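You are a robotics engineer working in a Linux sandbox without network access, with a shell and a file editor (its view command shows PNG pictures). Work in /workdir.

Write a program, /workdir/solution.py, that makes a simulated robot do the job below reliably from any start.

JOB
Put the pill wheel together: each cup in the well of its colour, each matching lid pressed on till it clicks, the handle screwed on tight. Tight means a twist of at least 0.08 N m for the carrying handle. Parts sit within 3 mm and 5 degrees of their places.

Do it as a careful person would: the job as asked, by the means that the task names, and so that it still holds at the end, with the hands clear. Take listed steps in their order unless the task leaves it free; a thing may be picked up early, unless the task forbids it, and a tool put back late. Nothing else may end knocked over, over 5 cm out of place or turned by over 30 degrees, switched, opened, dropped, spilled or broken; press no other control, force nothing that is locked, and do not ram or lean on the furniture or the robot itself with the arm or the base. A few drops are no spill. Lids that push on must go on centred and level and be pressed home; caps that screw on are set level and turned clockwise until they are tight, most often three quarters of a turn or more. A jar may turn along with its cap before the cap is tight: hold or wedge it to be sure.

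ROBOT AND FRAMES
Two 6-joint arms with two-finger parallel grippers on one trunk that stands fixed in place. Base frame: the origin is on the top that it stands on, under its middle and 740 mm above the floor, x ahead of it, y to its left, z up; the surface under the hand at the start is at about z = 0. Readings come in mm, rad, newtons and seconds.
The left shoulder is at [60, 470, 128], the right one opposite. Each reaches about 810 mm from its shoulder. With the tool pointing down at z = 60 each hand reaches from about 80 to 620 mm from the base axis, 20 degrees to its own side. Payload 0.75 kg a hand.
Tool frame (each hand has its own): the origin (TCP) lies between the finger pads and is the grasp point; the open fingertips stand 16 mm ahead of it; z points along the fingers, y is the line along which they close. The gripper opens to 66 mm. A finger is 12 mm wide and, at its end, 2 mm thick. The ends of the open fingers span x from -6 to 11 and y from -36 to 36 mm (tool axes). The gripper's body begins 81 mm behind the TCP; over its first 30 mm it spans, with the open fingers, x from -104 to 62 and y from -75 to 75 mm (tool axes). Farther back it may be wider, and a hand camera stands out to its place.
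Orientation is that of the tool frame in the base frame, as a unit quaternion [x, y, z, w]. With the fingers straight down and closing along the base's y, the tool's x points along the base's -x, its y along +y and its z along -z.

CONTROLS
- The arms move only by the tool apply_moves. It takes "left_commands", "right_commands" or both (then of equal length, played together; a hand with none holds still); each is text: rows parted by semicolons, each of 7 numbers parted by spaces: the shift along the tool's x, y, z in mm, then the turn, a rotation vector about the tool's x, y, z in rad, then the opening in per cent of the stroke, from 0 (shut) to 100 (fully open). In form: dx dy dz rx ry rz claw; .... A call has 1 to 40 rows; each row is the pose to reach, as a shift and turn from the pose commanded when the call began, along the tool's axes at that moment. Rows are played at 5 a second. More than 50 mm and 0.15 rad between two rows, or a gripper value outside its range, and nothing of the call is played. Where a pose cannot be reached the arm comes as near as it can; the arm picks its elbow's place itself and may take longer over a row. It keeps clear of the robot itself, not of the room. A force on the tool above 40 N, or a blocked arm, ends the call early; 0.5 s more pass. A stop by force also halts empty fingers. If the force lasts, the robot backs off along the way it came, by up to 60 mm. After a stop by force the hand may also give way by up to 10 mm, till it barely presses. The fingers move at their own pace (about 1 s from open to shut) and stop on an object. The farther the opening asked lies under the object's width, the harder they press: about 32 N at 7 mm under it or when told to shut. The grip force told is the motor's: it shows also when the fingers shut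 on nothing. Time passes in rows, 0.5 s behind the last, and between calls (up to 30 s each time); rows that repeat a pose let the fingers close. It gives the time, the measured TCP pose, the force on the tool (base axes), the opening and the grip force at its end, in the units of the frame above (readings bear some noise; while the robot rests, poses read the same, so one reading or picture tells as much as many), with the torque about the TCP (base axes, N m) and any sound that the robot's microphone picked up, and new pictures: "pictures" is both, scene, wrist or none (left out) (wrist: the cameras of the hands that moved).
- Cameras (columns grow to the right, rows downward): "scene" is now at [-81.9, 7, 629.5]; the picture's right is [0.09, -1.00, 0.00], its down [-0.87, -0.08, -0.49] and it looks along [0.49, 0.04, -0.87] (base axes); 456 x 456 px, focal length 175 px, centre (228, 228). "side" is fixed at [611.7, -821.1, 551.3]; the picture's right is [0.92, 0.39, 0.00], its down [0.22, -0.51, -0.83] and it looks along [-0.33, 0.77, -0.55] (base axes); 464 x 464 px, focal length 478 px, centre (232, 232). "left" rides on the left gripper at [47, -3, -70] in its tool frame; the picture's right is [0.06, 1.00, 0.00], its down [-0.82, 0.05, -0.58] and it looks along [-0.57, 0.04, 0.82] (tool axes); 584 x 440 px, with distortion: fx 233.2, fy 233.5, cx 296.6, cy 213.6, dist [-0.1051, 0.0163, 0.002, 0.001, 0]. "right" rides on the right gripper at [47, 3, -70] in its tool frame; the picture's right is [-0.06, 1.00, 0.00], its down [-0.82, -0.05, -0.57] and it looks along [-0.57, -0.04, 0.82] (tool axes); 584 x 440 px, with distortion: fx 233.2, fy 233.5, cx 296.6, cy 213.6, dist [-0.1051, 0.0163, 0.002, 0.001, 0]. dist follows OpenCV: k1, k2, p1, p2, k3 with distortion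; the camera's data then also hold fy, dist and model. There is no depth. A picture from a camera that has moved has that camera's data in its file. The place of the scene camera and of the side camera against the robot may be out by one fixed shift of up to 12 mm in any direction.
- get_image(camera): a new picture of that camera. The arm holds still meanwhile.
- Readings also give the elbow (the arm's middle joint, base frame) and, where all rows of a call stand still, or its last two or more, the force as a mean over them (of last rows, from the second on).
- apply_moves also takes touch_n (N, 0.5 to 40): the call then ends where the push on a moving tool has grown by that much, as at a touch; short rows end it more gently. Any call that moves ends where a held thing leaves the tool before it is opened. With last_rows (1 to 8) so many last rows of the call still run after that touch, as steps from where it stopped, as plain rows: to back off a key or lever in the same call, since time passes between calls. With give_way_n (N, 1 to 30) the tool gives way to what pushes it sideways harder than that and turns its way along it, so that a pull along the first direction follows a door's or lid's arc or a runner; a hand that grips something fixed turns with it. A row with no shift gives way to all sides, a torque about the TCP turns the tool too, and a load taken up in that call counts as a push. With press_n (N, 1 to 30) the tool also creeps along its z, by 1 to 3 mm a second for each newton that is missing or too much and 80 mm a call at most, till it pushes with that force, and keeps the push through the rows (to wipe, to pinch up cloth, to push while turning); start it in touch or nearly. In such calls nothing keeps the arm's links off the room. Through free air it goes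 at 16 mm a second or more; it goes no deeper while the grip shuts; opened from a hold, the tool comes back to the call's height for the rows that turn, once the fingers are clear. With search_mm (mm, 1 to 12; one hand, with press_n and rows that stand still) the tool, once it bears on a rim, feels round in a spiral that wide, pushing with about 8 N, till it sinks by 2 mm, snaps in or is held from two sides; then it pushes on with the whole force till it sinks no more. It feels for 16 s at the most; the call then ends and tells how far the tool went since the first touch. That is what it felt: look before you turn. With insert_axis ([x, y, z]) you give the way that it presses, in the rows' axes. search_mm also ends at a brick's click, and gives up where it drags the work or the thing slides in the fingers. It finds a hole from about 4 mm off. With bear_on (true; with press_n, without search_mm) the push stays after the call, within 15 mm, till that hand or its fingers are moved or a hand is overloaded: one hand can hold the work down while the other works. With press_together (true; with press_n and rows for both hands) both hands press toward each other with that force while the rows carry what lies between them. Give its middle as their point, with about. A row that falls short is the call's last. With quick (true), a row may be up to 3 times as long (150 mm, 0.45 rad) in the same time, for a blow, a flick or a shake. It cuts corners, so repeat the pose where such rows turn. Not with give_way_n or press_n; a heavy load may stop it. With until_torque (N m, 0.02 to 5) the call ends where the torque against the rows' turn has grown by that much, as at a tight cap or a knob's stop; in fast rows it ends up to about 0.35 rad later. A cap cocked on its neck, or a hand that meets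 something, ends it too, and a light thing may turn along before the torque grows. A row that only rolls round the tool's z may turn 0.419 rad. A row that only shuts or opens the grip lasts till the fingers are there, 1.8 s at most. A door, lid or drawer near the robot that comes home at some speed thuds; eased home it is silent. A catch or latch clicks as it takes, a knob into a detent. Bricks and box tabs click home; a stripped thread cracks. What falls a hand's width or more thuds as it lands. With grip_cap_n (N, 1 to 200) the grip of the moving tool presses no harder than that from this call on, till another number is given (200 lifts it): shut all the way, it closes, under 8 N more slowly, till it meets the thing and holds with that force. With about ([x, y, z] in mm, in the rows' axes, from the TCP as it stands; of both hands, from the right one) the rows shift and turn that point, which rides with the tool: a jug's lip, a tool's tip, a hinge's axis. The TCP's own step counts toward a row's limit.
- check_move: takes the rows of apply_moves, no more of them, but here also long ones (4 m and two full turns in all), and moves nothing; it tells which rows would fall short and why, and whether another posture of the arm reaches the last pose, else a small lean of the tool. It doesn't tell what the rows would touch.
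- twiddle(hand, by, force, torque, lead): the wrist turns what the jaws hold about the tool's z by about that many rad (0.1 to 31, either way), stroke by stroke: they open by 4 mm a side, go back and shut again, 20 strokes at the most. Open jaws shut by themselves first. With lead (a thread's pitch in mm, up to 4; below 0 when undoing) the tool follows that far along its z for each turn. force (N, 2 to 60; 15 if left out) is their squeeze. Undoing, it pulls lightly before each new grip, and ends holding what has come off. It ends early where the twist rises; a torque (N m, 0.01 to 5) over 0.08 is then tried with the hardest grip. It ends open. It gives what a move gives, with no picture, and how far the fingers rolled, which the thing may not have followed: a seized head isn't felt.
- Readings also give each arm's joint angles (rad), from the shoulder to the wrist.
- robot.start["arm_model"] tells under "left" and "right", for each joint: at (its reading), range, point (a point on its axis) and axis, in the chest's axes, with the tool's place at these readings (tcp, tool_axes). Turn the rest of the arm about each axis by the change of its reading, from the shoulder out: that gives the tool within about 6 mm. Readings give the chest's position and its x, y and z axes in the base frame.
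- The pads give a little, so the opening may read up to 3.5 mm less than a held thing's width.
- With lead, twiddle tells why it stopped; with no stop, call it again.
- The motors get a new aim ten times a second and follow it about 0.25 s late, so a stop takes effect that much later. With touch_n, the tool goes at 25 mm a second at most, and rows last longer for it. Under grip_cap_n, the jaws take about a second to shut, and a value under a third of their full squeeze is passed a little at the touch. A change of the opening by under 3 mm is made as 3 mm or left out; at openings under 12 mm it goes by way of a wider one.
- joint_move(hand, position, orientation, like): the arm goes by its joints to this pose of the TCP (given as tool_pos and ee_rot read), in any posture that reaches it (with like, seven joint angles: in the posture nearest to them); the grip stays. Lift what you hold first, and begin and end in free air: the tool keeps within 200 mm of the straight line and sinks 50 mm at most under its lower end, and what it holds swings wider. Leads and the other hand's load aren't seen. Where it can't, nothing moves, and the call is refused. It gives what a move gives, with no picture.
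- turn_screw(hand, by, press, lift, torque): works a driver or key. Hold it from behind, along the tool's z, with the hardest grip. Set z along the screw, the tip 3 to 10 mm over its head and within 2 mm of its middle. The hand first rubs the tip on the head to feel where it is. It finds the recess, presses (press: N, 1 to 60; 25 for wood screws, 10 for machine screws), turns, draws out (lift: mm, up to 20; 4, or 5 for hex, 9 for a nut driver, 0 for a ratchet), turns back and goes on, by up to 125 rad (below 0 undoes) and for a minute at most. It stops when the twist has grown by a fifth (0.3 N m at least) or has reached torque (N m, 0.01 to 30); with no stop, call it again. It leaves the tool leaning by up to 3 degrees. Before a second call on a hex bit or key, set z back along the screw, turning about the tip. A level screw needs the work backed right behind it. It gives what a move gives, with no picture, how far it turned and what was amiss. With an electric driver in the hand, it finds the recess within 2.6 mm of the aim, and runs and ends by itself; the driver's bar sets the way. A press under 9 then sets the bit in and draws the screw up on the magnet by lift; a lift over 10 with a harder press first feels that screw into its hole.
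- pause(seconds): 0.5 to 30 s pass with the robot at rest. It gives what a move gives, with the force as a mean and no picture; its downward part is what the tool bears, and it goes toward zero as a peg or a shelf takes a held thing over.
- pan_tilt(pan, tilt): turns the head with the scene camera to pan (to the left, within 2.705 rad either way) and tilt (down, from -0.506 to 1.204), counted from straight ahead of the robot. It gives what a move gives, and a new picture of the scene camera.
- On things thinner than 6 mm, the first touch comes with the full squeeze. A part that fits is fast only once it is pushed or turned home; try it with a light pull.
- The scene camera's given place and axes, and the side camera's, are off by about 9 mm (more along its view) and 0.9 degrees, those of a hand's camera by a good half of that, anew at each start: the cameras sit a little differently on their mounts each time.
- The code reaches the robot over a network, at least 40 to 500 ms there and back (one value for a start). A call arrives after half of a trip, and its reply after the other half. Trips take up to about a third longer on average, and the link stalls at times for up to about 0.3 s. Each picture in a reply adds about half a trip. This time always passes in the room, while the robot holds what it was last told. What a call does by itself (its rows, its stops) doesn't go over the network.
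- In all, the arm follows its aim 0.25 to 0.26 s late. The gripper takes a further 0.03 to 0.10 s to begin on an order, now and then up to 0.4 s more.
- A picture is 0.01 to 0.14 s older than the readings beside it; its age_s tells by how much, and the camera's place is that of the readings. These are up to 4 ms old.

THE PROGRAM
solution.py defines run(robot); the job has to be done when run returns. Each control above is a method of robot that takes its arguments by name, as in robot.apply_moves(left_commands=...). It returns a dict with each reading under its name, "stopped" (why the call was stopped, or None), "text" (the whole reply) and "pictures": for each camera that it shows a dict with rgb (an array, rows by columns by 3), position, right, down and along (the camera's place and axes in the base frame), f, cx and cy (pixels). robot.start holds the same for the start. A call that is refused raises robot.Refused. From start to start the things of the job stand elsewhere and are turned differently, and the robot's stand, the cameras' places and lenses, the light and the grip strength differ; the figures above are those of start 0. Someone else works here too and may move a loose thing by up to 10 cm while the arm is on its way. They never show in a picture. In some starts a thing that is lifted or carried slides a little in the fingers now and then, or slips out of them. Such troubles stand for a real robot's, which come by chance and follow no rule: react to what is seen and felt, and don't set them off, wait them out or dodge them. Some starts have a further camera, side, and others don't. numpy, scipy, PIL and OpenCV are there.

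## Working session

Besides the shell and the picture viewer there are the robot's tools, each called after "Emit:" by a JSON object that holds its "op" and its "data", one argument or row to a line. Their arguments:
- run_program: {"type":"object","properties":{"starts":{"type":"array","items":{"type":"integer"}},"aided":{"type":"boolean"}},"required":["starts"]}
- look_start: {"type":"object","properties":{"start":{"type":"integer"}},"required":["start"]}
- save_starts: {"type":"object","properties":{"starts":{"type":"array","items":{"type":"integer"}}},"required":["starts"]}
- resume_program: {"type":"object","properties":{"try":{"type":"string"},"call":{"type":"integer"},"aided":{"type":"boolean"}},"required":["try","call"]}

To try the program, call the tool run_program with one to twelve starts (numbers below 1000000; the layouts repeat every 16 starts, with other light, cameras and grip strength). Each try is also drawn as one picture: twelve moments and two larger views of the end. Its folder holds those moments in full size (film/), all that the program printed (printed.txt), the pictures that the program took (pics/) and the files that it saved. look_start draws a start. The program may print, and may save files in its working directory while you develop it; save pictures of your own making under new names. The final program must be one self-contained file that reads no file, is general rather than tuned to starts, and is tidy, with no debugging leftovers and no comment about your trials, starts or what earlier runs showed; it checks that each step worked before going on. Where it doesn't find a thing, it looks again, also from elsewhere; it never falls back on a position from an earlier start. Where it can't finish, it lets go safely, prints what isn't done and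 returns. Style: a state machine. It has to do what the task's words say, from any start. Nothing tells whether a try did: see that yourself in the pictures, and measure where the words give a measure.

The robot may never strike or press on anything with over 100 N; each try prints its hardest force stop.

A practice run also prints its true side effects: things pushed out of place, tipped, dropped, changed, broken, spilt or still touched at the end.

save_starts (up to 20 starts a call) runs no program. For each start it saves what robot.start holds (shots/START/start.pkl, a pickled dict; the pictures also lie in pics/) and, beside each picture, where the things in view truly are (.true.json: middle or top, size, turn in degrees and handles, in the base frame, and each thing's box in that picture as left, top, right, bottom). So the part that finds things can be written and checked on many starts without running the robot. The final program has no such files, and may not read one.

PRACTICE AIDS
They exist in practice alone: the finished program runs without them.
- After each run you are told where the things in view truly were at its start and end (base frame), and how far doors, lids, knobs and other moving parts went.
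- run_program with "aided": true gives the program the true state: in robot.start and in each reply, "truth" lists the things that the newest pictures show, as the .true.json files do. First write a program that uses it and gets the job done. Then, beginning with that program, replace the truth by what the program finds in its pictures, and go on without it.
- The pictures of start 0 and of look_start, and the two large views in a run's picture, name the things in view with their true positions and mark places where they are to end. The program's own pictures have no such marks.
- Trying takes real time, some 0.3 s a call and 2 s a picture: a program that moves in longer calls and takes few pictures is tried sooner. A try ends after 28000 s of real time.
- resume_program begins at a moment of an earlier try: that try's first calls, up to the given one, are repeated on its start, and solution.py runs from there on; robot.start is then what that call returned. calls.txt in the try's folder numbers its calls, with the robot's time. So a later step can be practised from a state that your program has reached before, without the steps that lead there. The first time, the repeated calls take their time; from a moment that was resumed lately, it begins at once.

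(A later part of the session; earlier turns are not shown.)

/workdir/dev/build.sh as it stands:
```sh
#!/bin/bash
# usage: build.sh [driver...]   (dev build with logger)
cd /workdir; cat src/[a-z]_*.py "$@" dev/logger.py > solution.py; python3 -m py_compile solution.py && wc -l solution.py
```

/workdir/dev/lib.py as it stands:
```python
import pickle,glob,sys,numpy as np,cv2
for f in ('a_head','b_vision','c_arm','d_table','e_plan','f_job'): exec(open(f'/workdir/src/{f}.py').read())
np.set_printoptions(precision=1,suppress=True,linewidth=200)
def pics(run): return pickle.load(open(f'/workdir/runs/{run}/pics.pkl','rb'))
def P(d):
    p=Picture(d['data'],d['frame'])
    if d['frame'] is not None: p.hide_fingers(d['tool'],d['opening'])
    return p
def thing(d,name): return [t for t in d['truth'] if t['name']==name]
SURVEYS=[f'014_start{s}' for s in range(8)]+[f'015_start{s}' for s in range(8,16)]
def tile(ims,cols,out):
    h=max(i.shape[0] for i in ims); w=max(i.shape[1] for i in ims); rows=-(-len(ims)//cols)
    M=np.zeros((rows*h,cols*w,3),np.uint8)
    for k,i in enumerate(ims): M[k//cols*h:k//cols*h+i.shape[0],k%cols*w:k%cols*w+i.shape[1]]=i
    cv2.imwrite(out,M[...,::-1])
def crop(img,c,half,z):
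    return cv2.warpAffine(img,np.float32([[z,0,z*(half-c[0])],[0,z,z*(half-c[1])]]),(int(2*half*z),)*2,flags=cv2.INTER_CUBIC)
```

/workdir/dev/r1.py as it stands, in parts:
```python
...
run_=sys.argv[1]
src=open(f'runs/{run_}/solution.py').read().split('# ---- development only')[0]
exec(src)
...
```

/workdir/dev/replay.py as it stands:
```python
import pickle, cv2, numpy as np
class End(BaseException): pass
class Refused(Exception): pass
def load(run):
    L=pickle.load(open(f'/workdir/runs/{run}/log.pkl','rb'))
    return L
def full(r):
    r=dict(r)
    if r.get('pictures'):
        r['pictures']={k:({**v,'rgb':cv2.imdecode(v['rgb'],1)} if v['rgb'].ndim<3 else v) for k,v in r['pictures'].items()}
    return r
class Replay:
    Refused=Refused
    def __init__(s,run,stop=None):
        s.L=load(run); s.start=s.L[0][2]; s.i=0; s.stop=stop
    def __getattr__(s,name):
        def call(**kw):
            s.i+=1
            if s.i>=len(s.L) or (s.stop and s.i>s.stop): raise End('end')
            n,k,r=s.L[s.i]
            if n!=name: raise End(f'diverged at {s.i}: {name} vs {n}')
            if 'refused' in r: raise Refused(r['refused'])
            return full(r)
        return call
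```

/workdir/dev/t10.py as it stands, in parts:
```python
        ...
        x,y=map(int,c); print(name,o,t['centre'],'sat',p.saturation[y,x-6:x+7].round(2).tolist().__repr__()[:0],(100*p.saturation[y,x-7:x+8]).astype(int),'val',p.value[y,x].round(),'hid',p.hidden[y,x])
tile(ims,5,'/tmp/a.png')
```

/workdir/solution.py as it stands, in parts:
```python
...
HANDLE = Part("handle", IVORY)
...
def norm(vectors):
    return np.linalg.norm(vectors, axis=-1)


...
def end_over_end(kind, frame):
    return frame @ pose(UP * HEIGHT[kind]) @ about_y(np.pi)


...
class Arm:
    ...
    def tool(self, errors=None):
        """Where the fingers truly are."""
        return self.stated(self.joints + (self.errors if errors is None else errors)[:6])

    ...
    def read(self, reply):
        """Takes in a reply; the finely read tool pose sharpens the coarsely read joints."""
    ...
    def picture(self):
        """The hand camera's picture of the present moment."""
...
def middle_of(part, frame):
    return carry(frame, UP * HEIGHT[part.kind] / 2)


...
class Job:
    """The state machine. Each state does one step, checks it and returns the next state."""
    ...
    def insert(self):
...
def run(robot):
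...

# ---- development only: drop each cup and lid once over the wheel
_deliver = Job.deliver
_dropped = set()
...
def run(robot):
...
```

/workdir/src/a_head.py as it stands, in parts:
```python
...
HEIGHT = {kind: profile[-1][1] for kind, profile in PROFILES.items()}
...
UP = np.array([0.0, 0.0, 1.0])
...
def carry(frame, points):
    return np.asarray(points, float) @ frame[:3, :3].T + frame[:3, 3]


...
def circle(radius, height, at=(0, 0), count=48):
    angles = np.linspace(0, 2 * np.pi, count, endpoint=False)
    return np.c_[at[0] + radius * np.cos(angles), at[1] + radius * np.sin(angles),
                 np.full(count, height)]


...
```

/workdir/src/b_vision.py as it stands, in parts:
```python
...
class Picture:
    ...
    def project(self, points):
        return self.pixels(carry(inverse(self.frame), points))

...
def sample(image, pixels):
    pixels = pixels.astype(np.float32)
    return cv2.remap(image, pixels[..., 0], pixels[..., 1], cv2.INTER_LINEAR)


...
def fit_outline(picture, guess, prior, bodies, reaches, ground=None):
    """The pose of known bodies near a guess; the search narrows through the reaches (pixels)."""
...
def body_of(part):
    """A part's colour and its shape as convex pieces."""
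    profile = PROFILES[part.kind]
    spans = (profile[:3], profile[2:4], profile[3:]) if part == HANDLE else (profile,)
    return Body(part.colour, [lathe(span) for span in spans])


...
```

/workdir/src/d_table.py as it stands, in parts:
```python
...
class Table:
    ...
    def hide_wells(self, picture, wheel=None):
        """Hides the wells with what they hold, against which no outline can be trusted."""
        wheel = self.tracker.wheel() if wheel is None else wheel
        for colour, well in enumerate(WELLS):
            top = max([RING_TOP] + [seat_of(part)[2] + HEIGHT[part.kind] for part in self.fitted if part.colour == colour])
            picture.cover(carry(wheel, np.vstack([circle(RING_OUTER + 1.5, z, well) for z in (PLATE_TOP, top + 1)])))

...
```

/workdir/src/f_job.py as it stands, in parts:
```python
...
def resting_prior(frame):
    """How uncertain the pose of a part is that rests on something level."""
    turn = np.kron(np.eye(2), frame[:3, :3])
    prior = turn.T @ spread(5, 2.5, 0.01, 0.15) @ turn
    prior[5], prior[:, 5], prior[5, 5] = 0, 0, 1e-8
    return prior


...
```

Emit:
{"op": "run_program", "data": {
  "starts": [47,63],
  "aided": true
}}

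```text
start 47: the program ran to its end; ended at 1240 s after 535 calls; force stops 0; side effects: none; picture: runs/027_start47/film.png
truly, at the start (base frame, mm): pill wheel middle [270.0, 0.0, 11.0], turned -90.0 degrees; pill cup middle [102.0, 70.0, 20.0], turned -21.0 degrees; pill cup middle [430.0, 188.0, 20.0], turned -71.0 degrees; pill cup middle [113.0, 343.0, 20.0], turned -119.0 degrees; pill cup middle [193.0, 372.0, 20.0], turned -132.0 degrees; pill cup middle [231.0, 164.0, 20.0], turned -92.0 degrees; pill cup middle [421.0, 32.0, 20.0], turned -58.0 degrees; pill cup middle [363.0, 337.0, 20.0], turned -167.0 degrees; pill cup lid middle [358.0, -444.0, 7.0], turned 54.0 degrees; pill cup lid middle [59.0, -134.0, 7.0], turned 56.0 degrees; pill cup lid middle [241.0, -263.0, 7.0], turned -117.0 degrees; pill cup lid middle [318.0, -335.0, 7.0], turned 5.0 degrees; pill cup lid middle [98.0, -208.0, 7.0], turned -66.0 degrees; pill cup lid middle [366.0, -211.0, 7.0], turned -20.0 degrees; pill cup lid middle [435.0, -111.0, 7.0], turned 54.0 degrees; carrying handle middle [213.0, -440.0, 16.0], turned 29.0 degrees
truly, at the end (base frame, mm): pill wheel middle [270.0, -2.0, 11.0], turned -90.0 degrees; pill cup middle [204.0, -1.0, 29.0], turned -7.0 degrees; pill cup middle [229.0, 50.0, 29.0], turned -144.0 degrees; pill cup middle [285.0, 62.0, 29.0], turned -82.0 degrees; pill cup middle [329.0, 26.0, 29.0], turned -102.0 degrees; pill cup middle [330.0, -31.0, 29.0], turned -127.0 degrees; pill cup middle [284.0, -66.0, 29.0], turned -143.0 degrees; pill cup middle [230.0, -53.0, 29.0], turned -154.0 degrees; pill cup lid middle [204.0, -1.0, 47.0], turned 130.0 degrees; pill cup lid middle [229.0, 50.0, 47.0], turned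 -2.0 degrees; pill cup lid middle [285.0, 62.0, 47.0], turned 32.0 degrees; pill cup lid middle [329.0, 26.0, 47.0], turned -55.0 degrees; pill cup lid middle [330.0, -31.0, 47.0], turned 8.0 degrees; pill cup lid middle [284.0, -66.0, 47.0], turned -31.0 degrees; pill cup lid middle [230.0, -53.0, 47.0], turned 7.0 degrees; carrying handle middle [270.0, -2.0, 49.0], turned 20.0 degrees
The pill wheel is put together.
calls 536 cpu 48 {'prepare': 1, 'calibrate': 1, 'survey': 2, 'approach': 18, 'check_ends': 14, 'grasp': 17, 'lift': 17, 'deliver': 15, 'insert': 15, 'release': 14, 'inspect': 3, 'press': 7, 'carry_to_spot': 2, 'set_down': 2, 'start_thread': 1, 'screw': 4, 'next_stroke': 3, 'regrip': 3, 'tighten': 1, 'leave_handle': 1, 'finish': 1}

start 63: the program ran to its end; ended at 1044 s after 512 calls; force stops 0; side effects: none; picture: runs/027_start63/film.png
truly, at the start (base frame, mm): pill wheel middle [270.0, 0.0, 11.0], turned -90.0 degrees; pill cup middle [102.0, 70.0, 20.0], turned -21.0 degrees; pill cup middle [430.0, 188.0, 20.0], turned -71.0 degrees; pill cup middle [113.0, 343.0, 20.0], turned -119.0 degrees; pill cup middle [193.0, 372.0, 20.0], turned -132.0 degrees; pill cup middle [231.0, 164.0, 20.0], turned -92.0 degrees; pill cup middle [421.0, 32.0, 20.0], turned -58.0 degrees; pill cup middle [362.0, 337.0, 20.0], turned -167.0 degrees; pill cup lid middle [358.0, -444.0, 7.0], turned 54.0 degrees; pill cup lid middle [59.0, -134.0, 7.0], turned 56.0 degrees; pill cup lid middle [241.0, -263.0, 7.0], turned -117.0 degrees; pill cup lid middle [318.0, -335.0, 7.0], turned 5.0 degrees; pill cup lid middle [98.0, -208.0, 7.0], turned -66.0 degrees; pill cup lid middle [366.0, -211.0, 7.0], turned -20.0 degrees; pill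 cup lid middle [435.0, -111.0, 7.0], turned 54.0 degrees; carrying handle middle [213.0, -440.0, 16.0], turned 29.0 degrees
truly, at the end (base frame, mm): pill wheel middle [271.0, 1.0, 11.0], turned -90.0 degrees; pill cup middle [205.0, 2.0, 29.0], turned -26.0 degrees; pill cup middle [229.0, 54.0, 29.0], turned -138.0 degrees; pill cup middle [286.0, 66.0, 29.0], turned -83.0 degrees; pill cup middle [331.0, 30.0, 29.0], turned -107.0 degrees; pill cup middle [331.0, -27.0, 29.0], turned -128.0 degrees; pill cup middle [286.0, -62.0, 29.0], turned -120.0 degrees; pill cup middle [230.0, -49.0, 29.0], turned -168.0 degrees; pill cup lid middle [205.0, 2.0, 47.0], turned 130.0 degrees; pill cup lid middle [229.0, 54.0, 47.0], turned 26.0 degrees; pill cup lid middle [286.0, 66.0, 47.0], turned 32.0 degrees; pill cup lid middle [331.0, 30.0, 47.0], turned -101.0 degrees; pill cup lid middle [331.0, -27.0, 47.0], turned 8.0 degrees; pill cup lid middle [286.0, -62.0, 47.0], turned -32.0 degrees; pill cup lid middle [230.0, -49.0, 47.0], turned 7.0 degrees; carrying handle middle [271.0, 1.0, 49.0], turned 69.0 degrees
The pill wheel is put together.
calls 513 cpu 44 {'prepare': 1, 'calibrate': 1, 'survey': 1, 'approach': 17, 'check_ends': 14, 'grasp': 17, 'lift': 17, 'deliver': 15, 'insert': 15, 'release': 14, 'inspect': 3, 'press': 7, 'carry_to_spot': 2, 'set_down': 2, 'start_thread': 1, 'screw': 4, 'next_stroke': 3, 'regrip': 3, 'tighten': 1, 'leave_handle': 1, 'finish': 1}
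```

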